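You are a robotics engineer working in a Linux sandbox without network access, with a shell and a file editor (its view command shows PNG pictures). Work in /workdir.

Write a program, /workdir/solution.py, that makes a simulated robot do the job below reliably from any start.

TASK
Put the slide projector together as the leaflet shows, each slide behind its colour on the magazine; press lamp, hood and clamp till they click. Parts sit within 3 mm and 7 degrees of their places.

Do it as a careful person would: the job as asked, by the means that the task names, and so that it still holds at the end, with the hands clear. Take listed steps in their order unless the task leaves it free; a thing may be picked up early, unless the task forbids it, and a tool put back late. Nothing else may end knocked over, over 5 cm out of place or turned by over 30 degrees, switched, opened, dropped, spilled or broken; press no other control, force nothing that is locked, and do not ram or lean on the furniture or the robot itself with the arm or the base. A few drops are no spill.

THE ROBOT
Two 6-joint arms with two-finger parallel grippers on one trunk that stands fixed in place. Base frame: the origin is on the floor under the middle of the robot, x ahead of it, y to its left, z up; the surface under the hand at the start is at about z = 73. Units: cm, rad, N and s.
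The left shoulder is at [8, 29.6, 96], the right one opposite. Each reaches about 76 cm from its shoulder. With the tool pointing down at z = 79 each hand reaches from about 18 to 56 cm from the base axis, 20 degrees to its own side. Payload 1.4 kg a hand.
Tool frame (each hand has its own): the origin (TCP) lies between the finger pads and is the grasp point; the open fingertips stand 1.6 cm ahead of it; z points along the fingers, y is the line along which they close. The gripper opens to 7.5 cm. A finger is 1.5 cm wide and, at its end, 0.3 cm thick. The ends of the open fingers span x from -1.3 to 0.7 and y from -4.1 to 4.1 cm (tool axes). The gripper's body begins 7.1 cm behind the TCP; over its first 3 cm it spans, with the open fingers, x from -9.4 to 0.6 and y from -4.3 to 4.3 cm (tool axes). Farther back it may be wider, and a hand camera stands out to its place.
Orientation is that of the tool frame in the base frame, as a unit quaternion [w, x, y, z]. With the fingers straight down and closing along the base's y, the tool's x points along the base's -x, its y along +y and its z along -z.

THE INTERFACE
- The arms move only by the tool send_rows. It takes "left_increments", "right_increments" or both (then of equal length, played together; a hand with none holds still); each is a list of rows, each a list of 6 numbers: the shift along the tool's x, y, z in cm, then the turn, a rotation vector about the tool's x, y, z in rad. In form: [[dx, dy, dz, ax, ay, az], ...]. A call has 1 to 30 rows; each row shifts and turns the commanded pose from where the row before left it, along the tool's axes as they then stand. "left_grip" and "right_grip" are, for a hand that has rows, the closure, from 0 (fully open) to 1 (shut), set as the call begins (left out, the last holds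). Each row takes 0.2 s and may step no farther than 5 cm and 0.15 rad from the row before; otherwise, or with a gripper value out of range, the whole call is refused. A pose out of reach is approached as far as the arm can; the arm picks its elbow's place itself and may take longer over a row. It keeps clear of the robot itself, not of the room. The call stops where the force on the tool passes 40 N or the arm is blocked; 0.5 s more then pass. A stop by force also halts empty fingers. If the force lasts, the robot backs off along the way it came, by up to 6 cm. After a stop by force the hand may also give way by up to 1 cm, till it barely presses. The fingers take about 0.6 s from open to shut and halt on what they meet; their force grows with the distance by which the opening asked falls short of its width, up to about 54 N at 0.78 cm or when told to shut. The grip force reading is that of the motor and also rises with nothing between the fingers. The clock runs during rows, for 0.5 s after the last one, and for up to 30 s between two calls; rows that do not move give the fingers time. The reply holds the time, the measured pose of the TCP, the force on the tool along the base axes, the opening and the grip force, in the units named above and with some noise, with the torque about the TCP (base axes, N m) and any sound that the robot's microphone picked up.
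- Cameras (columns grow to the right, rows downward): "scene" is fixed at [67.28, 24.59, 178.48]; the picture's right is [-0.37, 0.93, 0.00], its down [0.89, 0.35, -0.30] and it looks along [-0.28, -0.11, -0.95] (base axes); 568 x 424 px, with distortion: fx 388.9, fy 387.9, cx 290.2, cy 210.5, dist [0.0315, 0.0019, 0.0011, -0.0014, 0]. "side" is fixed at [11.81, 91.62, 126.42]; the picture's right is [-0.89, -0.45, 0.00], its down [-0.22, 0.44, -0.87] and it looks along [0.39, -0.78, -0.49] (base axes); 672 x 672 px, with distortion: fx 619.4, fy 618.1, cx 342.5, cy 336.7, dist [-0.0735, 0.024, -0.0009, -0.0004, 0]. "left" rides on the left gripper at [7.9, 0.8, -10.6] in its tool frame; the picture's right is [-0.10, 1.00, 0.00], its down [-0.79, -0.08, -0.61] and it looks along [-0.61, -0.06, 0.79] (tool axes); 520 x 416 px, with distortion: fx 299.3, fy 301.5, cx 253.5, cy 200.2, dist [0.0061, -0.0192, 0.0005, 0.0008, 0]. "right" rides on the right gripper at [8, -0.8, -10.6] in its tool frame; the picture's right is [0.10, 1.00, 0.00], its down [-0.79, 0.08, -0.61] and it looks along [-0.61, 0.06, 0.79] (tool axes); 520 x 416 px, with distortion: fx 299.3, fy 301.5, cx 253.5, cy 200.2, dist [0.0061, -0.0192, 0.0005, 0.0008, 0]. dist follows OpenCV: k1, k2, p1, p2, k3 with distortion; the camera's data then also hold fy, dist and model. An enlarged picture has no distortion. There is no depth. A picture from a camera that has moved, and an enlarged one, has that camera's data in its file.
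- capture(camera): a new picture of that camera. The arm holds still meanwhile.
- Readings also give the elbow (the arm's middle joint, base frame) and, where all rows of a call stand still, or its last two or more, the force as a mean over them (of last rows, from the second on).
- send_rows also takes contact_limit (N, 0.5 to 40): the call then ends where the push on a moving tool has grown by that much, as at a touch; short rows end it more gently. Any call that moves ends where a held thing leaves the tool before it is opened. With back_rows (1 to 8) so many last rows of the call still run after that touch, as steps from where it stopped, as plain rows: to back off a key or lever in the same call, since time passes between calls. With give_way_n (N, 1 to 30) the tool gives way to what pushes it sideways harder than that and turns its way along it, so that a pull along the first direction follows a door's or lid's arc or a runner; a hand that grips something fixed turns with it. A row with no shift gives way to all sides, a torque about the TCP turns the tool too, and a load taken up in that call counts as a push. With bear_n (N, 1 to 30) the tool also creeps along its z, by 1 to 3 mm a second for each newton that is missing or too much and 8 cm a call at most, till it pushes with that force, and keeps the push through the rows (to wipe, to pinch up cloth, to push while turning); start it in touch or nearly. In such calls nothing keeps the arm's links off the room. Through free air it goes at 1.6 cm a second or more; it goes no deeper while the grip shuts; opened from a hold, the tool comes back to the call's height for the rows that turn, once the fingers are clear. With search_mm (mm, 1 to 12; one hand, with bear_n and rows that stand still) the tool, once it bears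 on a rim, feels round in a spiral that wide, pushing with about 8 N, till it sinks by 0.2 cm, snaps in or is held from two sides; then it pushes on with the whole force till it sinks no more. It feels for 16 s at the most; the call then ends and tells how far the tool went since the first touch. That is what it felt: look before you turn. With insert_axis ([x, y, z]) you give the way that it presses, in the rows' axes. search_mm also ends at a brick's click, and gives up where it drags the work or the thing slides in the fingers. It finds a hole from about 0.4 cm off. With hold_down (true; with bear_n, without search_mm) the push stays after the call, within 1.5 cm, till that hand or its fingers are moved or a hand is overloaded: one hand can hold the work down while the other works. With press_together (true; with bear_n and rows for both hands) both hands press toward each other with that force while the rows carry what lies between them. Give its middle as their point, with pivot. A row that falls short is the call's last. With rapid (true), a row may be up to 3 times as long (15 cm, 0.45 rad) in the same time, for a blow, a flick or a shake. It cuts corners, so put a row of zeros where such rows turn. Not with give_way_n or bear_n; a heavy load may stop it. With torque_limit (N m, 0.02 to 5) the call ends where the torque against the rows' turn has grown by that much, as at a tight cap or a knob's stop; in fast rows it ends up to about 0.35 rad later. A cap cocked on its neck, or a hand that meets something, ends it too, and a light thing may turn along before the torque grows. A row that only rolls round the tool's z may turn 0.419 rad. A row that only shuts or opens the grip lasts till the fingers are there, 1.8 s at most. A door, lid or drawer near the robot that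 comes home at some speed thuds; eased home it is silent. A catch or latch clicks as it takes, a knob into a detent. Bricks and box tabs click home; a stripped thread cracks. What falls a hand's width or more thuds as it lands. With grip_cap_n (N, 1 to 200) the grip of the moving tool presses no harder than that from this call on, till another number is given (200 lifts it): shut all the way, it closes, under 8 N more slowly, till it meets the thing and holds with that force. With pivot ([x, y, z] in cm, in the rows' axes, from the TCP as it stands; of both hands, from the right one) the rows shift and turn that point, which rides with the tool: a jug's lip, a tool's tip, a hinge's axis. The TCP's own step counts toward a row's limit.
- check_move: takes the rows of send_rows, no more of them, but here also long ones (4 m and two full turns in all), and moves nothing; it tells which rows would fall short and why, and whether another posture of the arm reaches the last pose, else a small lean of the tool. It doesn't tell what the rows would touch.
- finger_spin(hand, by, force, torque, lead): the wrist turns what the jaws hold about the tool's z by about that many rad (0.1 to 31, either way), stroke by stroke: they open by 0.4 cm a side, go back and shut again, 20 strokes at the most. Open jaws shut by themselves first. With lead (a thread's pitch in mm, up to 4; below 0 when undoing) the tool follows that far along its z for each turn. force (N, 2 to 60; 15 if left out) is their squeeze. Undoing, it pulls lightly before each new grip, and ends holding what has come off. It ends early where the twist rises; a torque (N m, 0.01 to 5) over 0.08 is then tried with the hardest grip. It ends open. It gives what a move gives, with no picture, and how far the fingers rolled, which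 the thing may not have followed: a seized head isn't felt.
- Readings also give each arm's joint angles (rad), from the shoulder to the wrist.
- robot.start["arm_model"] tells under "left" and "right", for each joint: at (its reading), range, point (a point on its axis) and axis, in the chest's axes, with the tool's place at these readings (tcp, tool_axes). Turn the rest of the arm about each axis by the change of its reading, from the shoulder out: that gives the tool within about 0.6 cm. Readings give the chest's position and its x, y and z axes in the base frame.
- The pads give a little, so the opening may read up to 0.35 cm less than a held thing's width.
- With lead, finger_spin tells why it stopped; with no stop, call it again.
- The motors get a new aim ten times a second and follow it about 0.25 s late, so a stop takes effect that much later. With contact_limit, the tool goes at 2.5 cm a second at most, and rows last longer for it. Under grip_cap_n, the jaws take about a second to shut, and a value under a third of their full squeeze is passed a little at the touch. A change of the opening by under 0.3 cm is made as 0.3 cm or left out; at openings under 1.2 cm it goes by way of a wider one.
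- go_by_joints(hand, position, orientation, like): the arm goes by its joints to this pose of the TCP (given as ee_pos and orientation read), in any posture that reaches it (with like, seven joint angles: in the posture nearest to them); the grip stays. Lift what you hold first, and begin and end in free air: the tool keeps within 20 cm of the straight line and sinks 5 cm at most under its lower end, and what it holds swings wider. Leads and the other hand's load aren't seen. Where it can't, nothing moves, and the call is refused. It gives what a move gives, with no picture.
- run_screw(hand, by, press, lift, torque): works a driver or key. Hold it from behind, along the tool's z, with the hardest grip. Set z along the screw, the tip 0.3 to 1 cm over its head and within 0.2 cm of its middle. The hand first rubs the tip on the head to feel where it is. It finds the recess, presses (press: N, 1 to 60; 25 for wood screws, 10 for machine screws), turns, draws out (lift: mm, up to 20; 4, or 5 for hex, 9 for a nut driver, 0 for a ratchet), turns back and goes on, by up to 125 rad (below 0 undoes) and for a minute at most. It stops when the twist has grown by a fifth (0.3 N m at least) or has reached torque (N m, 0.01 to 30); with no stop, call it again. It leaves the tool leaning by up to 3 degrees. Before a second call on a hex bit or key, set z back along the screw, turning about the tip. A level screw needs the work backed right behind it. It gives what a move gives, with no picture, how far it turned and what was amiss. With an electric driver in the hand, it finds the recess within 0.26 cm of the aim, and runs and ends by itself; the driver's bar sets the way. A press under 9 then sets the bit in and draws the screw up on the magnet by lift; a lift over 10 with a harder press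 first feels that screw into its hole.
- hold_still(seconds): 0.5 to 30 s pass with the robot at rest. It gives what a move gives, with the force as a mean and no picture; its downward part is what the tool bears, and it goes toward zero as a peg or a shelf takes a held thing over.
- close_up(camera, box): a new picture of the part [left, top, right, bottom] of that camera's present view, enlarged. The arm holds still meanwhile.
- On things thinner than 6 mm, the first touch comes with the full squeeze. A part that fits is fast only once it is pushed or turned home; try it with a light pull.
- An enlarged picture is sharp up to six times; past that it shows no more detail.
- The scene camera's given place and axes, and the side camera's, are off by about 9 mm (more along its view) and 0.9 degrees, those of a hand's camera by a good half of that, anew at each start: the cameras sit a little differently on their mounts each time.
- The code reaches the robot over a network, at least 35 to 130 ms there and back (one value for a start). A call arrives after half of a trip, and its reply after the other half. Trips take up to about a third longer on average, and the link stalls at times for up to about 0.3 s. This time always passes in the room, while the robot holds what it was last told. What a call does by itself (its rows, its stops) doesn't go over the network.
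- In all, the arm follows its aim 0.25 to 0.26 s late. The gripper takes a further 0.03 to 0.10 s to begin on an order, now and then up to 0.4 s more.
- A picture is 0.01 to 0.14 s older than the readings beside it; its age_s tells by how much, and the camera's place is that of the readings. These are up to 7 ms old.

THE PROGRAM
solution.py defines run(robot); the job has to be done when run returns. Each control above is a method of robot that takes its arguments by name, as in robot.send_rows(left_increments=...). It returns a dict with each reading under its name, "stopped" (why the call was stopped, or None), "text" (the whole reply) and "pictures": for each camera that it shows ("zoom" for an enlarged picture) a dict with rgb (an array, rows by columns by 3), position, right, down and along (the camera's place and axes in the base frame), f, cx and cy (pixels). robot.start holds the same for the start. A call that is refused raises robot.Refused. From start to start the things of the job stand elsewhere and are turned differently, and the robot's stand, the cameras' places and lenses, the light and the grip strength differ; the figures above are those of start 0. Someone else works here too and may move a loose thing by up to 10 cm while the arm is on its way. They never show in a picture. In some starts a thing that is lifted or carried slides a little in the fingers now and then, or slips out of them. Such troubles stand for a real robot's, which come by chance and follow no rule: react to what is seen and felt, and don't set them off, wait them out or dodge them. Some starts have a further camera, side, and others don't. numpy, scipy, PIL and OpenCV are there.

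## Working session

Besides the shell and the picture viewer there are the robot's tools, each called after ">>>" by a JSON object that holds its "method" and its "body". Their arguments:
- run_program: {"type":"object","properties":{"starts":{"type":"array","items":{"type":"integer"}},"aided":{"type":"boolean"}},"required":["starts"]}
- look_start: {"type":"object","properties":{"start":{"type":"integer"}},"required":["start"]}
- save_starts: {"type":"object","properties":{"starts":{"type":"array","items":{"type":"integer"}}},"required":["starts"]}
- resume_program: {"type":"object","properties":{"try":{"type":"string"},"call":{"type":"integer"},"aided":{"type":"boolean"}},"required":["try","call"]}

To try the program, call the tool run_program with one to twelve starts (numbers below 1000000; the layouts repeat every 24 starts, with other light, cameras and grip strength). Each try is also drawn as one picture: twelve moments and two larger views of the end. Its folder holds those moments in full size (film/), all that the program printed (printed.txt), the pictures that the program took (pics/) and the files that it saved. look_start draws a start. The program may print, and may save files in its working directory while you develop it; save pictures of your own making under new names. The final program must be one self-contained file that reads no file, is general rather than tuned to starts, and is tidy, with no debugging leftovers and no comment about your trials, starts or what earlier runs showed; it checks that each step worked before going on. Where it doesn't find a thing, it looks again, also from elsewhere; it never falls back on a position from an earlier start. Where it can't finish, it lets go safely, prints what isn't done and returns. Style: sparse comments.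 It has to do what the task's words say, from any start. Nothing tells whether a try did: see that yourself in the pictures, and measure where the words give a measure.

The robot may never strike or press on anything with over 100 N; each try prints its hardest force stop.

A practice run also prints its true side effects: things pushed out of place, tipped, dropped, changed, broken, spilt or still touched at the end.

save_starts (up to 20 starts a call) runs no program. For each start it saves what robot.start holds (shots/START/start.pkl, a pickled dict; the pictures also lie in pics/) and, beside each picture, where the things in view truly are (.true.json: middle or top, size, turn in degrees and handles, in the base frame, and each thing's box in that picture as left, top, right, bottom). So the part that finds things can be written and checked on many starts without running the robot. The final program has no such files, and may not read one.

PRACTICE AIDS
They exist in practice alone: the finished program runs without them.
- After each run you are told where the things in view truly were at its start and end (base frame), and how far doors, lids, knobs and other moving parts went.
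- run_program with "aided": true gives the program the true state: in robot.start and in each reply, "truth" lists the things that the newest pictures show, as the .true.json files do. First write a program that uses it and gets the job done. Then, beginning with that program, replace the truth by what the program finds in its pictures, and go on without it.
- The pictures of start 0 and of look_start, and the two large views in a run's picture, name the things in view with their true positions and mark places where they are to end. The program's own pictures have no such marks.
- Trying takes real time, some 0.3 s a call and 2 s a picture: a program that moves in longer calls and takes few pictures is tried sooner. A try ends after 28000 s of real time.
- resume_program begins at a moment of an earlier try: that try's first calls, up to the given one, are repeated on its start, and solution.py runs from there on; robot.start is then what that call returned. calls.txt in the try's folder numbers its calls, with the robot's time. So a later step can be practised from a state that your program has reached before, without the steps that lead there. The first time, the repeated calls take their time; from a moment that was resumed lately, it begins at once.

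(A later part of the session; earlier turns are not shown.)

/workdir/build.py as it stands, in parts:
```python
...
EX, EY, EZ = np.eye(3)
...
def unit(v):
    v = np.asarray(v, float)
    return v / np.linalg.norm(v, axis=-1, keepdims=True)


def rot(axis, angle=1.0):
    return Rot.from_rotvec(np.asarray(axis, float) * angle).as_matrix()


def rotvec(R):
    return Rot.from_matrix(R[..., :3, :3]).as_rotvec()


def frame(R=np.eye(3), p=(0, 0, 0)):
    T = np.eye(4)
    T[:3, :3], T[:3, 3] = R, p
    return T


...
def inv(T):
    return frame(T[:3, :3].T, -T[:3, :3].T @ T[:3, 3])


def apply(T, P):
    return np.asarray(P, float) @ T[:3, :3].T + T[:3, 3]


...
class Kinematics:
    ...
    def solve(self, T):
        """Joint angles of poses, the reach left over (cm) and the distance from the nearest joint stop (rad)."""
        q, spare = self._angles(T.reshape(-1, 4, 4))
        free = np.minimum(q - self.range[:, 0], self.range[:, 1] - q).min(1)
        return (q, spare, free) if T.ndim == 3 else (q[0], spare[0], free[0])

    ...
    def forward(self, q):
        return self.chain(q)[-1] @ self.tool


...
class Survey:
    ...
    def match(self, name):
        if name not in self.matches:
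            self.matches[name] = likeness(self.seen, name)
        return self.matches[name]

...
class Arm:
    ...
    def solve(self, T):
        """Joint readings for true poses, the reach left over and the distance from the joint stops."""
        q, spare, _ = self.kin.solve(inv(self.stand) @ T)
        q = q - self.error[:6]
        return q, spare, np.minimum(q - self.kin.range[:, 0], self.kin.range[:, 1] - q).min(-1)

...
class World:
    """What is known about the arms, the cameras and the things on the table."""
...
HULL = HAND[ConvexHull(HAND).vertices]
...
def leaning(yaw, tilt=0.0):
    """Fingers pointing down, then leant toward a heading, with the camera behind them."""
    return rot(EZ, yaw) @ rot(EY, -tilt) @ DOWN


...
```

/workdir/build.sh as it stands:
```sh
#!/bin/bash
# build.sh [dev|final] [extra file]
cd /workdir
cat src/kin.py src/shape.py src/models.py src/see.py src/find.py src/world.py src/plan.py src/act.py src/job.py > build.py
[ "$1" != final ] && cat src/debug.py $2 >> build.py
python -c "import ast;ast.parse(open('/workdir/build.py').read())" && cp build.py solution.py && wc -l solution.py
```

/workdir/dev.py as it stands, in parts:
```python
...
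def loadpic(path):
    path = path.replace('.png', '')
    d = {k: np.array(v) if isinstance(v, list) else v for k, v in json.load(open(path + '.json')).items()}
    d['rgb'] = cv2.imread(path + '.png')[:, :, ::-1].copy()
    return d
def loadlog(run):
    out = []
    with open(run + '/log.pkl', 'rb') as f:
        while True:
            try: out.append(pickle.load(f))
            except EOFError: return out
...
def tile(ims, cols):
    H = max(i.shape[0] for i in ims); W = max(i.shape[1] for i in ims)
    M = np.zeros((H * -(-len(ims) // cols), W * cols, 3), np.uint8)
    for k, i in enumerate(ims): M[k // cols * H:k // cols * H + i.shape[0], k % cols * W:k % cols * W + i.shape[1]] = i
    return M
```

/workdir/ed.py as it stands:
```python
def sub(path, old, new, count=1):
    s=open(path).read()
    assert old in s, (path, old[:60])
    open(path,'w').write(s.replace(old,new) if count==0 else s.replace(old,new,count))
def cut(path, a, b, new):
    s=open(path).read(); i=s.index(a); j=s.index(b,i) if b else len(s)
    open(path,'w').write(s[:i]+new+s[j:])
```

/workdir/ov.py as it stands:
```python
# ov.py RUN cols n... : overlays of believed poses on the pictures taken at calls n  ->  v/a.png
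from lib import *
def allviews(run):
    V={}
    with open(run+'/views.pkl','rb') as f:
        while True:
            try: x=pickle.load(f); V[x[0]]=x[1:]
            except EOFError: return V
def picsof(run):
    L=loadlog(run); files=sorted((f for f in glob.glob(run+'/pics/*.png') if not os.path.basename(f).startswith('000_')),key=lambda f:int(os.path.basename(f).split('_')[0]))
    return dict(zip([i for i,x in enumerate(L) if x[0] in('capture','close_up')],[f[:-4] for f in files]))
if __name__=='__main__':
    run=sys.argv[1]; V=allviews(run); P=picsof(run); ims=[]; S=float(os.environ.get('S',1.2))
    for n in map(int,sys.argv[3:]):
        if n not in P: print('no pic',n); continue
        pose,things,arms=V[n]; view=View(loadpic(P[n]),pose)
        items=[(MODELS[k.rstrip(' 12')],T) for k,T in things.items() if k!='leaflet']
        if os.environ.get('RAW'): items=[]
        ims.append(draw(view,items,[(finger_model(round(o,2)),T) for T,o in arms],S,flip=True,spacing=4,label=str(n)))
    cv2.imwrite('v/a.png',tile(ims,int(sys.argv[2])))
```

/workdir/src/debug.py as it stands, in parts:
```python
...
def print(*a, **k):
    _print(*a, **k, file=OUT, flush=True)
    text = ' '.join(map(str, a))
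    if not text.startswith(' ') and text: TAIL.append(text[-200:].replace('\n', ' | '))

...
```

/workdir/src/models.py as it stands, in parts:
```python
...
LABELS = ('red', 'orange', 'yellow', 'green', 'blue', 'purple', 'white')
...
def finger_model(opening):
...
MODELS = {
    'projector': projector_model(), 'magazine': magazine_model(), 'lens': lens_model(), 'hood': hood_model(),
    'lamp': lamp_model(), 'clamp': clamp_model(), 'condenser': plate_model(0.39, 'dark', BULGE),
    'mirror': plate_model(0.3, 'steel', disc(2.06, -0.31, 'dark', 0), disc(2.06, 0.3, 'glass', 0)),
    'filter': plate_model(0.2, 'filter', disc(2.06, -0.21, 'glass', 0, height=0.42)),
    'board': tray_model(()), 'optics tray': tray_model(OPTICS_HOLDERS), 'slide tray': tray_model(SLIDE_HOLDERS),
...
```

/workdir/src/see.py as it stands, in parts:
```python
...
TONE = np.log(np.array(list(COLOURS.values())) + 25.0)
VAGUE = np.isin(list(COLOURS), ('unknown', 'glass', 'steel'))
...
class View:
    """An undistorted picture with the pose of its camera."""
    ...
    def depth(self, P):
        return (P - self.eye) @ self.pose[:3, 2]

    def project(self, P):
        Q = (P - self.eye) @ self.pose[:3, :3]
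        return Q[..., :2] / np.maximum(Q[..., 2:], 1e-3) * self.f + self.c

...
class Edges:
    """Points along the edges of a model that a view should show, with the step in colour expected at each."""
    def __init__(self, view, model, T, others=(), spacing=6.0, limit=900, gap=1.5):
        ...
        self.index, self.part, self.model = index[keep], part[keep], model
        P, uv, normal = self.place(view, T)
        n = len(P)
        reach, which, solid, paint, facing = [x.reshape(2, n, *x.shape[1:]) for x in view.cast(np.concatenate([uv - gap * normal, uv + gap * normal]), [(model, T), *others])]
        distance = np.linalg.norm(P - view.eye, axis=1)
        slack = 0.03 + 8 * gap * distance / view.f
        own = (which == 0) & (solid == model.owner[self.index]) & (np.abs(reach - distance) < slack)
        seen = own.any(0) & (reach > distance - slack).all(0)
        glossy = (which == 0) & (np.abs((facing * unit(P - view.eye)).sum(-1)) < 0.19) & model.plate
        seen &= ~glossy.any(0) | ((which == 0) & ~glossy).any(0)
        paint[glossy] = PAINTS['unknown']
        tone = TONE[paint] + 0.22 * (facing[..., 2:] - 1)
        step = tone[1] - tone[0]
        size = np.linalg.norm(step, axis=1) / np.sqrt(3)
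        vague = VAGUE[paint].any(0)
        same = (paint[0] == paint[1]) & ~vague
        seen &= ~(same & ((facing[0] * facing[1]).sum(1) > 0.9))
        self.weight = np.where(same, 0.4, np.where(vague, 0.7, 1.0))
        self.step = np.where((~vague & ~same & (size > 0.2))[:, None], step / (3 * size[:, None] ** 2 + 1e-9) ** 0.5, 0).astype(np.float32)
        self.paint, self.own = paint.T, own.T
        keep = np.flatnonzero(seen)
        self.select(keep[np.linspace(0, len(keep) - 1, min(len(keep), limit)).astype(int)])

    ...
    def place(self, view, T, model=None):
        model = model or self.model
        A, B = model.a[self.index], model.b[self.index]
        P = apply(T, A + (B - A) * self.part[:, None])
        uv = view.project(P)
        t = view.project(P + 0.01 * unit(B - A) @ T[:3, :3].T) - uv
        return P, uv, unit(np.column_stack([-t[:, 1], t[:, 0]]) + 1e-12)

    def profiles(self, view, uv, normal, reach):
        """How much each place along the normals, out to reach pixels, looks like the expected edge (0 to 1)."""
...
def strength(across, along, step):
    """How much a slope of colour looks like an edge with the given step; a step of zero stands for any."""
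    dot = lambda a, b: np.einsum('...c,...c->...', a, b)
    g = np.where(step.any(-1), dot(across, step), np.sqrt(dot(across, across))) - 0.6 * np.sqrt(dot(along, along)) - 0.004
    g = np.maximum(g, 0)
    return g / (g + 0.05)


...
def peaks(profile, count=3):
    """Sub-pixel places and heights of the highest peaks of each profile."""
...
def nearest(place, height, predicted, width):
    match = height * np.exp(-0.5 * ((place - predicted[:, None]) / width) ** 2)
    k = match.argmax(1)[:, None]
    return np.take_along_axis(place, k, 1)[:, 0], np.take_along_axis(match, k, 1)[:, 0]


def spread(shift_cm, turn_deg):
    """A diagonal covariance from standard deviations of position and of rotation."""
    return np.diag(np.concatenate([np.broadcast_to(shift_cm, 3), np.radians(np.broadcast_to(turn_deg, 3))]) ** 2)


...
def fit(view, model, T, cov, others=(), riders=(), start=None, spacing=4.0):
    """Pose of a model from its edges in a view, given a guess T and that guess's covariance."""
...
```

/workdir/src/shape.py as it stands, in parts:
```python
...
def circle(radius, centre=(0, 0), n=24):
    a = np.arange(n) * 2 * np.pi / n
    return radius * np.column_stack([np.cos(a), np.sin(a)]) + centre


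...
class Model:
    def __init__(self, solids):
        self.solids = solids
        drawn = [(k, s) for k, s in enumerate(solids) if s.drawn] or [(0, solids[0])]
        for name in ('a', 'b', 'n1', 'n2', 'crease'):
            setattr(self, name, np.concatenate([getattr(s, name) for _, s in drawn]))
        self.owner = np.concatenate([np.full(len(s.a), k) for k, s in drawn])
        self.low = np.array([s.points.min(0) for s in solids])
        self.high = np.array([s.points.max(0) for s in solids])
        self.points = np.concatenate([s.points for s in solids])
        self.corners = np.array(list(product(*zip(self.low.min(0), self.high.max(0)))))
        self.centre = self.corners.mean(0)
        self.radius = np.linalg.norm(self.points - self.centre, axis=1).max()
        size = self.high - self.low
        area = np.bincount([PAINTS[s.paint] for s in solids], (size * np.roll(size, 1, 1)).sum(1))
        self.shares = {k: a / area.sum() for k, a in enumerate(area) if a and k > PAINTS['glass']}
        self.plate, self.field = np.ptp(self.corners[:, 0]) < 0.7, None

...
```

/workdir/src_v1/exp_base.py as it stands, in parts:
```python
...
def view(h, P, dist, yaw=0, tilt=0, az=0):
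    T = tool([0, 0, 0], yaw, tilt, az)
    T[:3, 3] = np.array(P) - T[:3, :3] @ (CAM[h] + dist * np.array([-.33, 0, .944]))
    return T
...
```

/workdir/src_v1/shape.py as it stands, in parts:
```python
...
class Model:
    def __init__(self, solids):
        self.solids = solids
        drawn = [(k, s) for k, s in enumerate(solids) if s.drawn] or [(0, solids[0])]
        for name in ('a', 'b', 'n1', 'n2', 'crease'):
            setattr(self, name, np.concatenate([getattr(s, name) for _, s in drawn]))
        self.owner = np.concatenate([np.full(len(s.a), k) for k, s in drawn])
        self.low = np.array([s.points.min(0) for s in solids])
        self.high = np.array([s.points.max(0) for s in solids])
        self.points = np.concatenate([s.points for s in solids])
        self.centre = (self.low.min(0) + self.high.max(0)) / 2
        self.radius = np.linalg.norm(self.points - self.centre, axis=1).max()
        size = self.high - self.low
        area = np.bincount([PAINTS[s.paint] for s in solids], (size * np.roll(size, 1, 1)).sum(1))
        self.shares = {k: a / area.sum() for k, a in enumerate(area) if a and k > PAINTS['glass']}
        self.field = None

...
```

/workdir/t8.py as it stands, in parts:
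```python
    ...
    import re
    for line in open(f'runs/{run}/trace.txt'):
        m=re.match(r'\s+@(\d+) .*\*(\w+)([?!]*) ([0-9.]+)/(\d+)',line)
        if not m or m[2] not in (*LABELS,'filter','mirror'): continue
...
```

```bash
cd /workdir && cat > t9.py <<'E'
from ov import *
import re
ims=[]
for run in sys.argv[1:]:
    V=allviews('runs/'+run); P=picsof('runs/'+run)
    for line in open(f'runs/{run}/trace.txt'):
        m=re.match(r'\s+@(\d+) .*\*(\w+)([?!]*) ([0-9.]+)/(\d+)',line)
        if not m or m[2] not in (*LABELS,'filter','mirror') or float(m[4])>0.43: continue
        n=int(m[1]); pose,things,arms=V[n]; p=loadpic(P[n]); view=View(p,pose); T=things[m[2]]; M=MODELS[m[2]]
        g=abs(T[:3,0]@unit(T[:3,3]-view.eye))
        if g>0.2 or len(ims)>=12: continue
        W=380; c=T[:3,3]; r=1.0*M.radius*view.f/view.depth(c); uv=view.project(c); k=W/2/r
        rgb=cv2.warpAffine(p['rgb'],np.array([[k,0,W/2-k*uv[0]],[0,k,W/2-k*uv[1]]]),(W,W),flags=cv2.INTER_CUBIC)
        others=[(MODELS[q.rstrip(' 12')],X) for q,X in things.items() if q!=m[2]]+[(finger_model(round(o,2)),X) for X,o in arms]
        f=fit(view,M,T,spread(0.15,2),others); e=Edges(view,M,f.pose,others,4.0); _,u,nrm=e.place(view,f.pose)
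        h=nearest(*peaks(e.profiles(view,u,nrm,4),4),np.zeros(len(u)),1.3)[1]
        im=(255*(rgb[:,:,::-1]/255.)**.7).astype(np.uint8).copy()
        for q,s in zip((u-uv)*k+W/2,h): cv2.circle(im,tuple(q.round().astype(int)),1,(0,255,0) if s>.35 else (0,0,255),-1)
        im=im[::-1,::-1].copy(); cv2.putText(im,f'{n} {m[2]} g={g:.2f} {f.support:.2f}',(3,12),0,.45,(0,255,255),1); ims.append(im[:,90:290] if 0 else im)
cv2.imwrite('v/a.png',tile(ims,4))
E
export OMP_NUM_THREADS=1 OPENBLAS_NUM_THREADS=1; python t9.py 020_start15 020_start3
```

```text
(no output)
```

View /workdir/v/a.png

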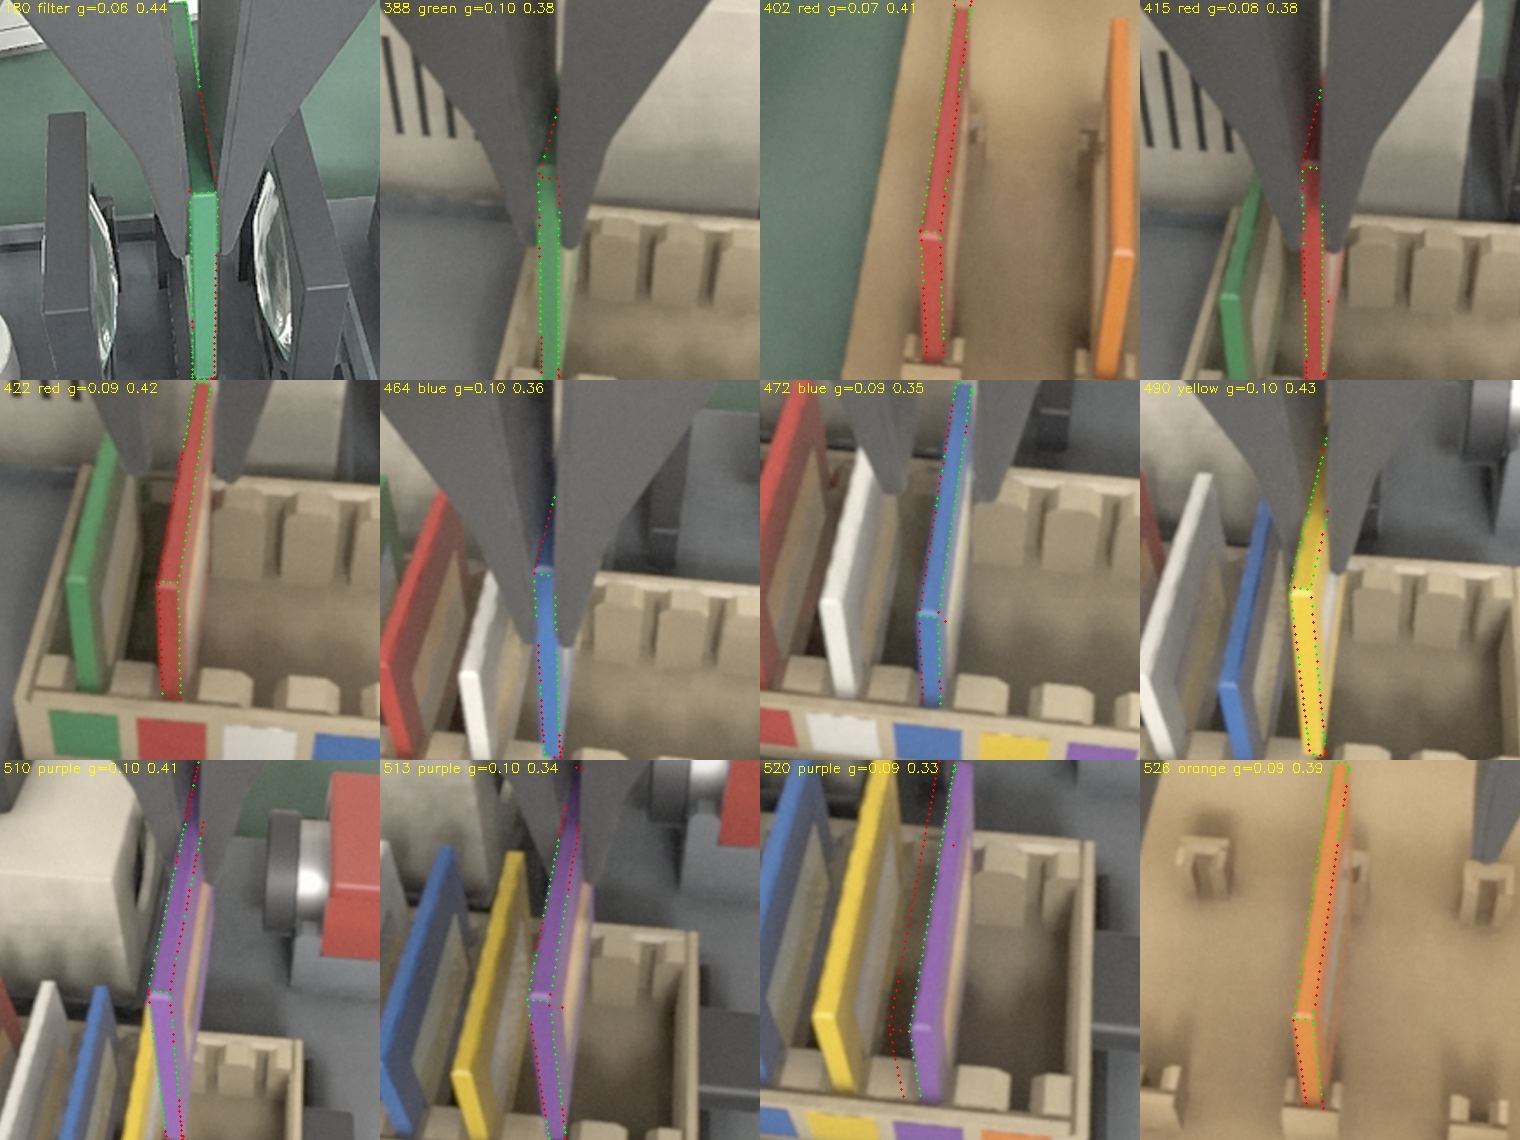

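```bash
cd /workdir && python - <<'E'
from ed import *
cut('src/see.py',"        glossy = (which","        self.step = np.where","""        glossy = (which == 0) & (np.abs((facing * unit(P - view.eye)).sum(-1)) < 0.19) & model.plate
        seen &= ~glossy.any(0) | ((which == 0) & ~glossy).any(0)
        tone = np.where(glossy[..., None], TONE[paint].mean(-1, keepdims=True), TONE[paint] + 0.22 * (facing[..., 2:] - 1))
        step = tone[1] - tone[0]
        size = np.linalg.norm(step, axis=1) / np.sqrt(3)
        vague = VAGUE[paint].any(0)
        same = (paint[0] == paint[1]) & ~vague & ~glossy.any(0)
        seen &= ~(same & ((facing[0] * facing[1]).sum(1) > 0.9))
        self.weight = np.where(same | glossy.any(0), 0.4, np.where(vague, 0.7, 1.0))
""")
E
export OMP_NUM_THREADS=1 OPENBLAS_NUM_THREADS=1; time python t8.py 020_start3 020_start15 020_start2; python t9.py 020_start15 020_start3
```

```text
0-0.04 n=19 old 0.61/96 new 0.61/96 good 0.95 fair 1.00 d 0.06 0.6
0.04-0.08 n=81 old 0.55/95 new 0.54/94 good 0.77 fair 0.89 d 0.06 0.8
0.08-0.12 n=55 old 0.50/87 new 0.50/85 good 0.60 fair 0.82 d 0.06 1.2
0.12-0.16 n=7 old 0.57/160 new 0.59/106 good 0.57 fair 0.86 d 0.09 1.6
0.16-0.2 n=7 old 0.65/207 new 0.69/135 good 1.00 fair 1.00 d 0.09 0.8
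0.2-0.26 n=19 old 0.67/217 new 0.69/194 good 1.00 fair 1.00 d 0.05 0.8
0.26-0.35 n=24 old 0.71/194 new 0.71/193 good 0.96 fair 0.96 d 0.08 1.0
real	0m12.038s
user	0m11.468s
sys	0m0.478s
```

```bash
cd /workdir && python - <<'E'
from ed import *
cut('src/see.py',"        glossy = (which","        self.step = np.where","""        seen &= ~(model.plate & (which == 0) & (np.abs((facing * unit(P - view.eye)).sum(-1)) < 0.19)).any(0)
        tone = TONE[paint] + 0.22 * (facing[..., 2:] - 1)
        step = tone[1] - tone[0]
        size = np.linalg.norm(step, axis=1) / np.sqrt(3)
        vague = VAGUE[paint].any(0)
        same = (paint[0] == paint[1]) & ~vague
        seen &= ~(same & ((facing[0] * facing[1]).sum(1) > 0.9))
        self.weight = np.where(same, 0.4, np.where(vague, 0.7, 1.0))
""")
E
export OMP_NUM_THREADS=1 OPENBLAS_NUM_THREADS=1; time python t8.py 020_start3 020_start15 020_start2; python t9.py 020_start15 020_start3
```

```text
0-0.04 n=19 old 0.61/96 new 0.61/79 good 0.95 fair 1.00 d 0.06 0.6
0.04-0.08 n=81 old 0.55/95 new 0.58/64 good 0.73 fair 0.88 d 0.07 1.0
0.08-0.12 n=55 old 0.50/87 new 0.53/57 good 0.65 fair 0.85 d 0.07 1.3
0.12-0.16 n=7 old 0.57/160 new 0.65/68 good 0.57 fair 0.71 d 0.09 1.4
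0.16-0.2 n=7 old 0.65/207 new 0.70/128 good 1.00 fair 1.00 d 0.09 0.7
0.2-0.26 n=19 old 0.67/217 new 0.69/193 good 1.00 fair 1.00 d 0.05 0.8
0.26-0.35 n=24 old 0.71/194 new 0.71/190 good 0.96 fair 0.96 d 0.08 1.0
real	0m10.130s
user	0m9.616s
sys	0m0.457s
```

View /workdir/v/a.png

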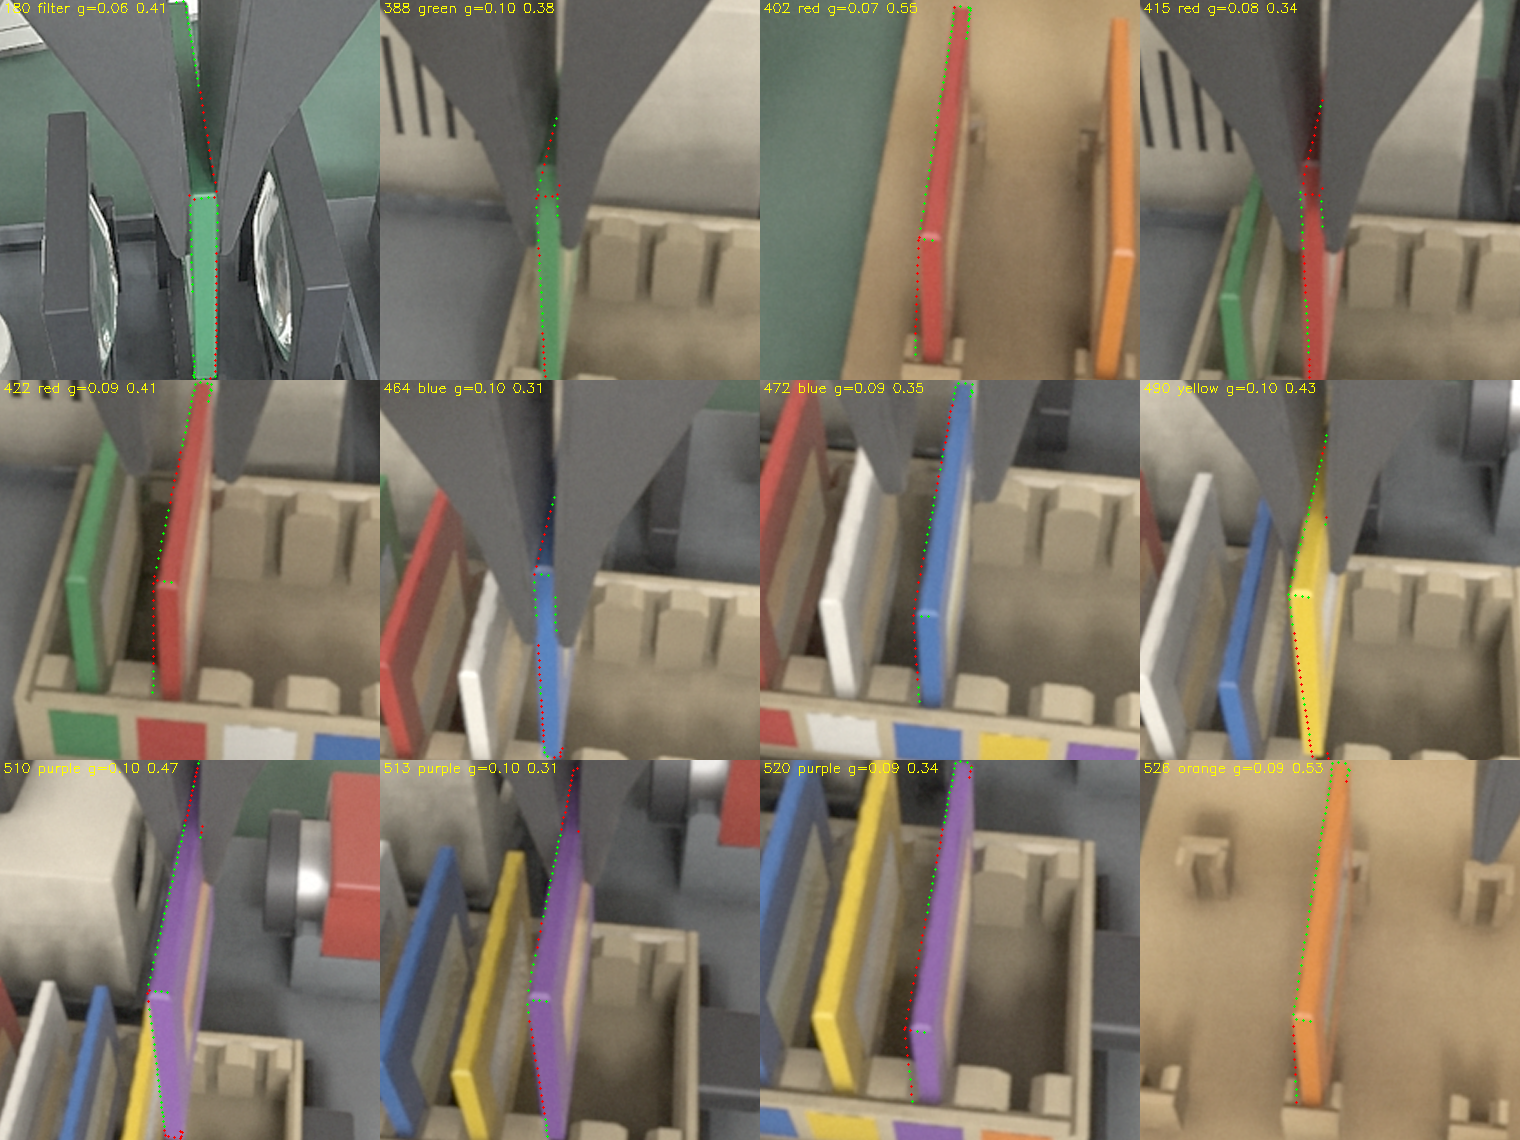

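```bash
cd /workdir && python - <<'E'
from ed import *
cut('src/see.py',"        seen &= ~(model.plate","        size = np.linalg","""        if GL: seen &= ~(model.plate & (which == 0) & (np.abs((facing * unit(P - view.eye)).sum(-1)) < GL)).any(0)
        tone = TONE[paint] + 0.22 * (facing[..., 2:] - 1)
        step = tone[1] - tone[0]
        light = step.mean(1, keepdims=True)
        step -= np.clip(light, -SH, SH) * (step.std(1, keepdims=True) > CH)
""")
sub('src/see.py',"TONE = ","import os; GL, SH, CH = [float(os.environ.get(k, 0)) for k in ('GL', 'SH', 'CH')]\nTONE = ")
sub('src/see.py',"(size > 0.2)","(size > 0.15)")
E
export OMP_NUM_THREADS=1 OPENBLAS_NUM_THREADS=1; (for p in "0 0.3 0.15" "0 0.15 0.15"; do set -- $p; echo $p; GL=$1 SH=$2 CH=$3 python t8.py 020_start3 020_start15 020_start2; done > /tmp/a.txt &  for p in "0.19 0.3 0.15" "0.19 0.5 0.15"; do set -- $p; echo $p; GL=$1 SH=$2 CH=$3 python t8.py 020_start3 020_start15 020_start2; done > /tmp/b.txt; wait); cat /tmp/a.txt /tmp/b.txt
```

```text
0 0.3 0.15
0-0.04 n=19 old 0.61/96 new 0.57/97 good 0.84 fair 0.89 d 0.06 0.6
0.04-0.08 n=81 old 0.55/95 new 0.54/94 good 0.77 fair 0.93 d 0.05 0.8
0.08-0.12 n=55 old 0.50/87 new 0.51/87 good 0.75 fair 0.93 d 0.05 0.9
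0.12-0.16 n=7 old 0.57/160 new 0.53/182 good 0.71 fair 1.00 d 0.08 1.4
0.16-0.2 n=7 old 0.65/207 new 0.61/205 good 1.00 fair 1.00 d 0.07 0.8
0.2-0.26 n=19 old 0.67/217 new 0.62/217 good 1.00 fair 1.00 d 0.06 0.8
0.26-0.35 n=24 old 0.71/194 new 0.66/193 good 0.96 fair 0.96 d 0.08 1.0
0 0.15 0.15
0-0.04 n=19 old 0.61/96 new 0.57/97 good 0.84 fair 0.89 d 0.06 0.5
0.04-0.08 n=81 old 0.55/95 new 0.54/94 good 0.79 fair 0.90 d 0.05 0.8
0.08-0.12 n=55 old 0.50/87 new 0.52/89 good 0.73 fair 0.95 d 0.05 1.0
0.12-0.16 n=7 old 0.57/160 new 0.54/176 good 0.71 fair 1.00 d 0.09 1.5
0.16-0.2 n=7 old 0.65/207 new 0.62/205 good 1.00 fair 1.00 d 0.07 0.5
0.2-0.26 n=19 old 0.67/217 new 0.65/217 good 1.00 fair 1.00 d 0.06 0.8
0.26-0.35 n=24 old 0.71/194 new 0.68/194 good 0.96 fair 0.96 d 0.08 1.0
0.19 0.3 0.15
0-0.04 n=19 old 0.61/96 new 0.56/79 good 0.79 fair 0.95 d 0.06 0.6
0.04-0.08 n=81 old 0.55/95 new 0.58/62 good 0.77 fair 0.90 d 0.05 0.9
0.08-0.12 n=55 old 0.50/87 new 0.56/57 good 0.78 fair 0.93 d 0.06 1.1
0.12-0.16 n=7 old 0.57/160 new 0.66/52 good 0.71 fair 0.86 d 0.10 0.8
0.16-0.2 n=7 old 0.65/207 new 0.67/134 good 1.00 fair 1.00 d 0.10 1.0
0.2-0.26 n=19 old 0.67/217 new 0.65/192 good 1.00 fair 1.00 d 0.06 0.9
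0.26-0.35 n=24 old 0.71/194 new 0.66/189 good 0.96 fair 0.96 d 0.08 0.9
0.19 0.5 0.15
0-0.04 n=19 old 0.61/96 new 0.56/79 good 0.74 fair 0.89 d 0.06 0.6
0.04-0.08 n=81 old 0.55/95 new 0.57/62 good 0.70 fair 0.88 d 0.05 0.9
0.08-0.12 n=55 old 0.50/87 new 0.56/58 good 0.73 fair 0.96 d 0.05 1.0
0.12-0.16 n=7 old 0.57/160 new 0.52/52 good 0.57 fair 1.00 d 0.09 0.9
0.16-0.2 n=7 old 0.65/207 new 0.60/134 good 1.00 fair 1.00 d 0.07 0.9
0.2-0.26 n=19 old 0.67/217 new 0.56/193 good 0.95 fair 1.00 d 0.06 0.7
0.26-0.35 n=24 old 0.71/194 new 0.61/190 good 0.96 fair 0.96 d 0.08 0.9
```

```bash
cd /workdir && python - <<'E'
from ed import *
sub('src/see.py',"""        light = step.mean(1, keepdims=True)
        step -= np.clip(light, -SH, SH) * (step.std(1, keepdims=True) > CH)
""","")
sub('src/see.py',"(size > 0.15)","(size > 0.2)")
cut('src/see.py','''    """How much a slope of colour looks''',"    g = np.maximum(g, 0)",'''    """How much a slope of colour looks like an edge with the given step, or with its hue if shadow lies on one side; a step of zero stands for any."""
    dot = lambda a, b: np.einsum('...c,...c->...', a, b)
    size, hue = np.sqrt(dot(across, across)), dot(across, step - step.mean(-1, keepdims=True))
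    g = np.where(step.any(-1), np.maximum(dot(across, step), np.minimum(size, SH * hue)), size) - 0.6 * np.sqrt(dot(along, along)) - 0.004
''')
E
export OMP_NUM_THREADS=1 OPENBLAS_NUM_THREADS=1; (for p in "0 2 0.15" "0 3 0.15"; do set -- $p; echo $p; GL=$1 SH=$2 CH=$3 python t8.py 020_start3 020_start15 020_start2; done > /tmp/a.txt &  for p in "0.19 2 0.15" "0.19 3 0.15"; do set -- $p; echo $p; GL=$1 SH=$2 CH=$3 python t8.py 020_start3 020_start15 020_start2; done > /tmp/b.txt; wait); cat /tmp/a.txt /tmp/b.txt
```

```text
0 2 0.15
0-0.04 n=19 old 0.61/96 new 0.64/97 good 1.00 fair 1.00 d 0.06 0.7
0.04-0.08 n=81 old 0.55/95 new 0.61/94 good 0.93 fair 0.96 d 0.06 0.8
0.08-0.12 n=55 old 0.50/87 new 0.57/89 good 0.95 fair 1.00 d 0.05 1.0
0.12-0.16 n=7 old 0.57/160 new 0.60/176 good 0.86 fair 1.00 d 0.11 1.9
0.16-0.2 n=7 old 0.65/207 new 0.66/205 good 1.00 fair 1.00 d 0.07 0.5
0.2-0.26 n=19 old 0.67/217 new 0.70/217 good 1.00 fair 1.00 d 0.06 0.7
0.26-0.35 n=24 old 0.71/194 new 0.73/194 good 1.00 fair 1.00 d 0.07 1.0
0 3 0.15
0-0.04 n=19 old 0.61/96 new 0.65/97 good 1.00 fair 1.00 d 0.06 0.6
0.04-0.08 n=81 old 0.55/95 new 0.62/94 good 0.94 fair 0.96 d 0.06 0.9
0.08-0.12 n=55 old 0.50/87 new 0.59/89 good 0.98 fair 1.00 d 0.06 1.1
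0.12-0.16 n=7 old 0.57/160 new 0.61/176 good 0.86 fair 1.00 d 0.11 1.9
0.16-0.2 n=7 old 0.65/207 new 0.67/205 good 1.00 fair 1.00 d 0.07 0.5
0.2-0.26 n=19 old 0.67/217 new 0.70/217 good 1.00 fair 1.00 d 0.06 0.7
0.26-0.35 n=24 old 0.71/194 new 0.73/194 good 0.96 fair 0.96 d 0.08 1.0
0.19 2 0.15
0-0.04 n=19 old 0.61/96 new 0.65/77 good 1.00 fair 1.00 d 0.06 0.7
0.04-0.08 n=81 old 0.55/95 new 0.66/62 good 0.89 fair 0.95 d 0.05 0.9
0.08-0.12 n=55 old 0.50/87 new 0.62/58 good 0.93 fair 1.00 d 0.05 1.1
0.12-0.16 n=7 old 0.57/160 new 0.73/68 good 0.86 fair 1.00 d 0.09 1.3
0.16-0.2 n=7 old 0.65/207 new 0.70/133 good 1.00 fair 1.00 d 0.09 0.8
0.2-0.26 n=19 old 0.67/217 new 0.71/193 good 1.00 fair 1.00 d 0.05 0.8
0.26-0.35 n=24 old 0.71/194 new 0.73/190 good 1.00 fair 1.00 d 0.07 1.0
0.19 3 0.15
0-0.04 n=19 old 0.61/96 new 0.66/78 good 1.00 fair 1.00 d 0.06 0.6
0.04-0.08 n=81 old 0.55/95 new 0.67/63 good 0.90 fair 0.96 d 0.05 0.9
0.08-0.12 n=55 old 0.50/87 new 0.63/58 good 0.95 fair 0.98 d 0.05 1.1
0.12-0.16 n=7 old 0.57/160 new 0.74/68 good 0.86 fair 1.00 d 0.09 1.2
0.16-0.2 n=7 old 0.65/207 new 0.70/133 good 1.00 fair 1.00 d 0.09 0.8
0.2-0.26 n=19 old 0.67/217 new 0.72/193 good 1.00 fair 1.00 d 0.05 0.8
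0.26-0.35 n=24 old 0.71/194 new 0.74/190 good 0.96 fair 0.96 d 0.08 1.0
```

```bash
cd /workdir && python - <<'E'
from ed import *
sub('src/see.py',"import os; GL, SH, CH = [float(os.environ.get(k, 0)) for k in ('GL', 'SH', 'CH')]\n","")
cut('src/see.py',"        if GL: seen","        tone = TONE","")
sub('src/see.py',"SH * hue","2.5 * hue")
sub('src/shape.py',"self.plate, self.field = np.ptp(self.corners[:, 0]) < 0.7, None","self.field = None")
E
grep -h -i "out of reach\|would meet\|fell short\|falls short" runs/0{17,18,19,20}*/trace.txt | cut -c1-420 | head; python - <<'E'
from dev import *
L=loadlog('runs/020_start0')
for i,(n,a,r) in enumerate(L):
    if 'reach' in r.get('text',''):
        print(i, r['text'][:1500]); break
print(L[0][2]['arm_model']['left'])
E
sed -n 60,120p src/kin.py
```

```text
    #405 t=839.1 l n=18 [23.33, 24.82, 92.79] F[0.8, 1.2, 0.9] op=7.46/0.1  left hand out of reach, approached as far as the arm can: row 15 (row 15: the arm would meet the robot's body; short by 1.9 cm and 0.087 rad)
    #407 t=843.9 l n=16 [13.3, 55.11, 104.0] F[0.7, -0.6, -0.6] op=7.46/0.1  left hand out of reach, approached as far as the arm can: row 13 (row 13: joint 4 at its end (1 is at the shoulder); short by 0.7 cm and 0.035 rad)
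    #408 t=844.9 l n=3 [13.6, 54.82, 104.36] F[-1.1, 1.4, 0.0] op=7.46/0.0  left hand out of reach, approached as far as the arm can: row 2 (row 2: joint 4 at its end (1 is at the shoulder); short by 1.2 cm and 0.017 rad)
405 clock: 839.1
left_ee_pos: [23.33, 24.82, 92.79]
left_orientation: [0.166, 0.112, 0.98, -0.006]
left_wrist_force: [0.8, 1.2, 0.9]
left_moment: [0.03, 0.04, 0.02]
left_opening: 7.46
left_grasp_force: 0.1
left_joint angles: [0.321, -0.499, 0.0, 2.398, 0.915, 1.627, 0.084]
left_elbow: [-4.09, 33.38, 119.21]
left hand out of reach, approached as far as the arm can: row 15 (row 15: the arm would meet the robot's body; short by 1.9 cm and 0.087 rad)
right_ee_pos: [13.45, -55.81, 101.66]
right_orientation: [-0.016, 0.611, 0.792, -0.01]
right_wrist_force: [0.0, -0.7, 0.8]
right_moment: [-0.02, 0.01, -0.01]
right_opening: 7.49
right_grasp_force: 0.1
right_joint angles: [-1.274, 0.176, 0.0, 1.491, 1.489, 1.606, 0.04]
right_elbow: [7.9, -36.31, 122.02]
left joints allow a turn about the tool's z of: [0.0, -2.094]
chest position: [0.01, -0.01, 96.01]
chest axes: [[1.0, 0.0, 0.0], [0.0, 1.0, 0.0], [0.0, 0.0, 1.0]]
{'at': [0.18972, 0.11222, 0.00017, 1.78442, 1.24564, 1.57324, 0.19146], 'range': [[-2.58309, 3.01942], [-1.53589, 2.05949], [0.0, 0.0], [0.03491, 3.05433], [-1.53589, 1.53589], [0.03491, 3.10669], [-2.05949, 2.05949]], 'point': [[6.0, 30.0, -4.09], [7.96, 29.62, 0.0], [7.96, 29.62, 0.0], [10.87, 29.06, 26.23], [35.55, 24.33, 24.07], [39.42, 23.58, 16.67], [35.54, 24.34, 13.14]], 'axis': [[0.0, 0.0, -1.0], [0.1885, 0.9821, 0.0], [0.0, 0.0, 0.0], [0.1885, 0.9821, 0.0], [0.1885, 0.9821, 0.0], [0.9821, -0.1885, -0.0008], [0.0003, -0.0025, 1.0]], 'slides': [False, False, False, False, False, False, False], 'tcp': [31.14, 24.36, 0.04], 'tool_axes': [[-1.0, -0.0019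, 0.0003], [-0.0019, 1.0, 0.0025], [-0.0003, 0.0025, -1.0]]}
class Kinematics:
    """Closed-form model of one arm, with its sizes taken from the robot's own description."""

    def __init__(self, model, chest):
        keep = [0, 1, 3, 4, 5, 6]
        self.at = np.array(model['at'])[keep]
        self.range = np.array(model['range'])[keep]
        self.point = np.array(model['point'])[keep] + chest
        self.axis = unit(np.array(model['axis'])[keep])
        R = Rot.from_matrix(np.array(model['tool_axes']).T).as_matrix()
        self.tool = frame(R, np.array(model['tcp']) + chest)
        P, A = self.point, self.axis
        self.base = np.array([P[0, 0], P[0, 1], P[1, 2]])
        out = np.cross(A[1], EZ)
        self.azimuth = np.arctan2(out[1], out[0])
        self.spin = np.sign(A[0, 2])
        self.r0 = (P[1] - self.base) @ out
        upper, fore = P[2] - P[1], P[3] - P[2]
        self.l1, self.l2 = np.hypot(upper @ out, upper[2]), np.hypot(fore @ out, fore[2])
        link = np.cross(A[4], A[3])
        link *= np.sign(link @ R[:, 2])
        self.l3 = (P[4] - P[3]) @ link
        self.wrist = apply(inv(self.tool), P[3] + self.l3 * link)
        self.zero = np.zeros(6)
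        self.sign = np.array([self.spin, 1, 1, 1, np.sign(A[4] @ np.cross(link, A[1])), np.sign(A[5] @ R[:, 2])])
        self.zero = self.at - self._angles(self.tool[None])[0][0]

    def _angles(self, T):
        R, W = T[:, :3, :3], T[:, :3, 3] + T[:, :3, :3] @ self.wrist - self.base
        az = np.arctan2(W[:, 1], W[:, 0])
        out = np.stack([np.cos(az), np.sin(az), 0 * az], 1)
        side = np.cross(EZ, out)
        z = R[:, :, 2]
        pitch = np.arctan2((z * out).sum(1), z[:, 2]) % (2 * np.pi)
        lean = np.arcsin(np.clip((z * side).sum(1), -1, 1))
        ahead = np.cos(pitch)[:, None] * out - np.sin(pitch)[:, None] * EZ
        roll = np.arctan2((np.cross(ahead, R[:, :, 0]) * z).sum(1), (ahead * R[:, :, 0]).sum(1))
        r = np.hypot(W[:, 0], W[:, 1]) - self.r0 - self.l3 * np.sin(pitch)
        h = W[:, 2] - self.l3 * np.cos(pitch)
        d = np.hypot(r, h)
        bend = np.arccos(np.clip((d * d - self.l1 ** 2 - self.l2 ** 2) / (2 * self.l1 * self.l2), -1, 1))
        first = np.arctan2(r, h) - np.arctan2(self.l2 * np.sin(bend), self.l1 + self.l2 * np.cos(bend))
        q = np.stack([az, first, bend, pitch - first - bend, lean, roll], 1) * self.sign + self.zero
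        return q, self.l1 + self.l2 - d

    def solve(self, T):
        """Joint angles of poses, the reach left over (cm) and the distance from the nearest joint stop (rad)."""
        q, spare = self._angles(T.reshape(-1, 4, 4))
        free = np.minimum(q - self.range[:, 0], self.range[:, 1] - q).min(1)
        return (q, spare, free) if T.ndim == 3 else (q[0], spare[0], free[0])

    def chain(self, q):
        T, out = np.eye(4), []
        for a, p, d in zip(self.axis, self.point, np.asarray(q) - self.at):
            R = rot(a, d)
            T = T @ frame(R, p - R @ p)
            out.append(T)
        return out

    def forward(self, q):
        return self.chain(q)[-1] @ self.tool
```

```bash
cd /workdir && cat > e9.py <<'E'

def run(robot):
    import pickle
    w = World(robot.start); arm = w.arms[0]; rng = np.random.default_rng(int(robot.start['left_ee_pos'][0] * 100)); out = []
    while len(out) < 500:
        az, r = rng.uniform(-1.1, 1.6), rng.uniform(10, 38)
        P = arm.kin.base + [r * np.cos(az), r * np.sin(az), rng.uniform(-19, 16)]
        T = frame(leaning(rng.uniform(-np.pi, np.pi), rng.uniform(0, 1.1)) @ rot(EZ, rng.uniform(-np.pi, np.pi)), P)
        q, spare, free = arm.solve(T)
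        if spare < 1 or free < 0.06 or apply(T, HULL)[:, 1].min() < 4: continue
        chain = [arm.kin.forward(x) for x in np.linspace(arm.q, q, 9)]
        rows = [[*S[:3, 3].tolist(), *rotvec(S).tolist()] for S in (inv(A) @ B for A, B in zip(chain, chain[1:]))]
        try: text = robot.check_move(left_increments=rows)['text']
        except robot.Refused as e: text = 'refused ' + str(e)
        out.append((np.linspace(arm.q, q, 9), text))
    pickle.dump((out, {k: v for k, v in robot.start.items()}), open('probe.pkl', 'wb'))
    print(*[t[:300] for _, t in out[:4]], sep='\n')
E
./build.sh final >/dev/null && cat build.py e9.py > solution.py
```

```text
(no output)
```

>>> {"method": "run_program", "body": {"starts": [0,1]}}

```text
start 0: the program ran to its end; ended at 28 s after 500 calls; force stops 0; side effects: none; picture: runs/021_start0/film.png
truly, at the start (base frame, cm): slide projector middle [50.6, 14.5, 77.8], turned -94.0 degrees; lamp mirror middle [39.3, 53.4, 76.3], turned -93.0 degrees; condenser middle [49.9, 51.7, 76.3], turned 49.0 degrees; heat filter middle [38.6, 38.4, 76.3], turned -93.0 degrees; condenser middle [44.2, 51.8, 76.3], turned 1.0 degrees; projection lens middle [57.4, -8.5, 76.3], turned -91.0 degrees; slide magazine middle [47.4, -12.6, 75.1], turned -91.0 degrees; green slide middle [37.4, -12.2, 76.3], turned -91.0 degrees; red slide middle [37.5, -3.2, 76.3], turned -91.0 degrees; white slide middle [37.3, -21.2, 76.3], turned -91.0 degrees; blue slide middle [37.4, -15.2, 76.3], turned -91.0 degrees; yellow slide middle [37.5, -9.2, 76.3], turned -91.0 degrees; purple slide middle [37.4, -18.2, 76.3], turned -91.0 degrees; orange slide middle [37.5, -6.2, 76.3], turned -91.0 degrees; projector lamp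 middle [61.5, 29.6, 74.1], turned 106.0 degrees; lamp hood middle [58.4, 47.9, 78.1], turned -93.0 degrees
truly, at the end (base frame, cm): slide projector middle [50.6, 14.5, 77.8], turned -94.0 degrees; lamp mirror middle [39.3, 53.4, 76.3], turned -93.0 degrees; condenser middle [49.9, 51.7, 76.3], turned 49.0 degrees; heat filter middle [38.6, 38.4, 76.3], turned -93.0 degrees; condenser middle [44.2, 51.8, 76.3], turned 1.0 degrees; projection lens middle [57.4, -8.5, 76.3], turned -91.0 degrees; slide magazine middle [47.4, -12.6, 75.1], turned -91.0 degrees; green slide middle [37.4, -12.2, 76.3], turned -91.0 degrees; red slide middle [37.5, -3.2, 76.3], turned -91.0 degrees; white slide middle [37.3, -21.2, 76.3], turned -91.0 degrees; blue slide middle [37.4, -15.2, 76.3], turned -91.0 degrees; yellow slide middle [37.5, -9.2, 76.3], turned -91.0 degrees; purple slide middle [37.4, -18.2, 76.3], turned -91.0 degrees; orange slide middle [37.5, -6.2, 76.3], turned -91.0 degrees; projector lamp middle [61.5, 29.6, 74.1], turned 106.0 degrees; lamp hood middle [58.4, 47.9, 78.1], turned -93.0 degrees
every row is in reach
every row is in reach
every row is in reach
every row is in reach

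start 1: the program ran to its end; ended at 68 s after 500 calls; force stops 0; side effects: none; picture: runs/021_start1/film.png
truly, at the start (base frame, cm): slide projector middle [49.2, 12.1, 77.8], turned -98.0 degrees; lamp mirror middle [37.9, 47.2, 76.3], turned -89.0 degrees; condenser middle [46.8, 39.5, 76.3], turned 70.0 degrees; heat filter middle [38.2, 32.2, 76.3], turned -89.0 degrees; condenser middle [48.4, 54.8, 73.7], turned -66.0 degrees; projection lens middle [58.3, -3.9, 75.2], turned -157.0 degrees; slide magazine middle [49.0, -18.3, 75.1], turned -90.0 degrees; green slide middle [39.0, -18.0, 76.3], turned -90.0 degrees; red slide middle [39.0, -9.0, 76.3], turned -90.0 degrees; white slide middle [39.0, -27.0, 76.3], turned -90.0 degrees; blue slide middle [39.0, -21.0, 76.3], turned -90.0 degrees; yellow slide middle [39.0, -15.0, 76.3], turned -90.0 degrees; purple slide middle [39.0, -24.0, 76.3], turned -90.0 degrees; orange slide middle [39.0, -12.0, 76.3], turned -90.0 degrees; projector lamp middle [48.4, 29.7, 74.9], turned 92.0 degrees; lamp hood middle [59.4, 36.4, 78.1], turned -87.0 degrees
truly, at the end (base frame, cm): slide projector middle [49.2, 12.1, 77.8], turned -98.0 degrees; lamp mirror middle [37.9, 47.2, 76.3], turned -89.0 degrees; condenser middle [46.8, 39.5, 76.3], turned 70.0 degrees; heat filter middle [38.2, 32.2, 76.3], turned -89.0 degrees; condenser middle [48.4, 54.8, 73.7], turned -66.0 degrees; projection lens middle [58.3, -3.9, 75.2], turned -157.0 degrees; slide magazine middle [49.0, -18.3, 75.1], turned -90.0 degrees; green slide middle [39.0, -18.0, 76.3], turned -90.0 degrees; red slide middle [39.0, -9.0, 76.3], turned -90.0 degrees; white slide middle [39.0, -27.0, 76.3], turned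 -90.0 degrees; blue slide middle [39.0, -21.0, 76.3], turned -90.0 degrees; yellow slide middle [39.0, -15.0, 76.3], turned -90.0 degrees; purple slide middle [39.0, -24.0, 76.3], turned -90.0 degrees; orange slide middle [39.0, -12.0, 76.3], turned -90.0 degrees; projector lamp middle [48.4, 29.7, 74.9], turned 92.0 degrees; lamp hood middle [59.4, 36.4, 78.1], turned -87.0 degrees
every row is in reach
every row is in reach
every row is in reach
left hand would fall short: row 7, 8 (row 7: the arm would meet the robot's body; short by 0.8 cm and 0.035 rad; no clear posture reaches the last pose from here)
```

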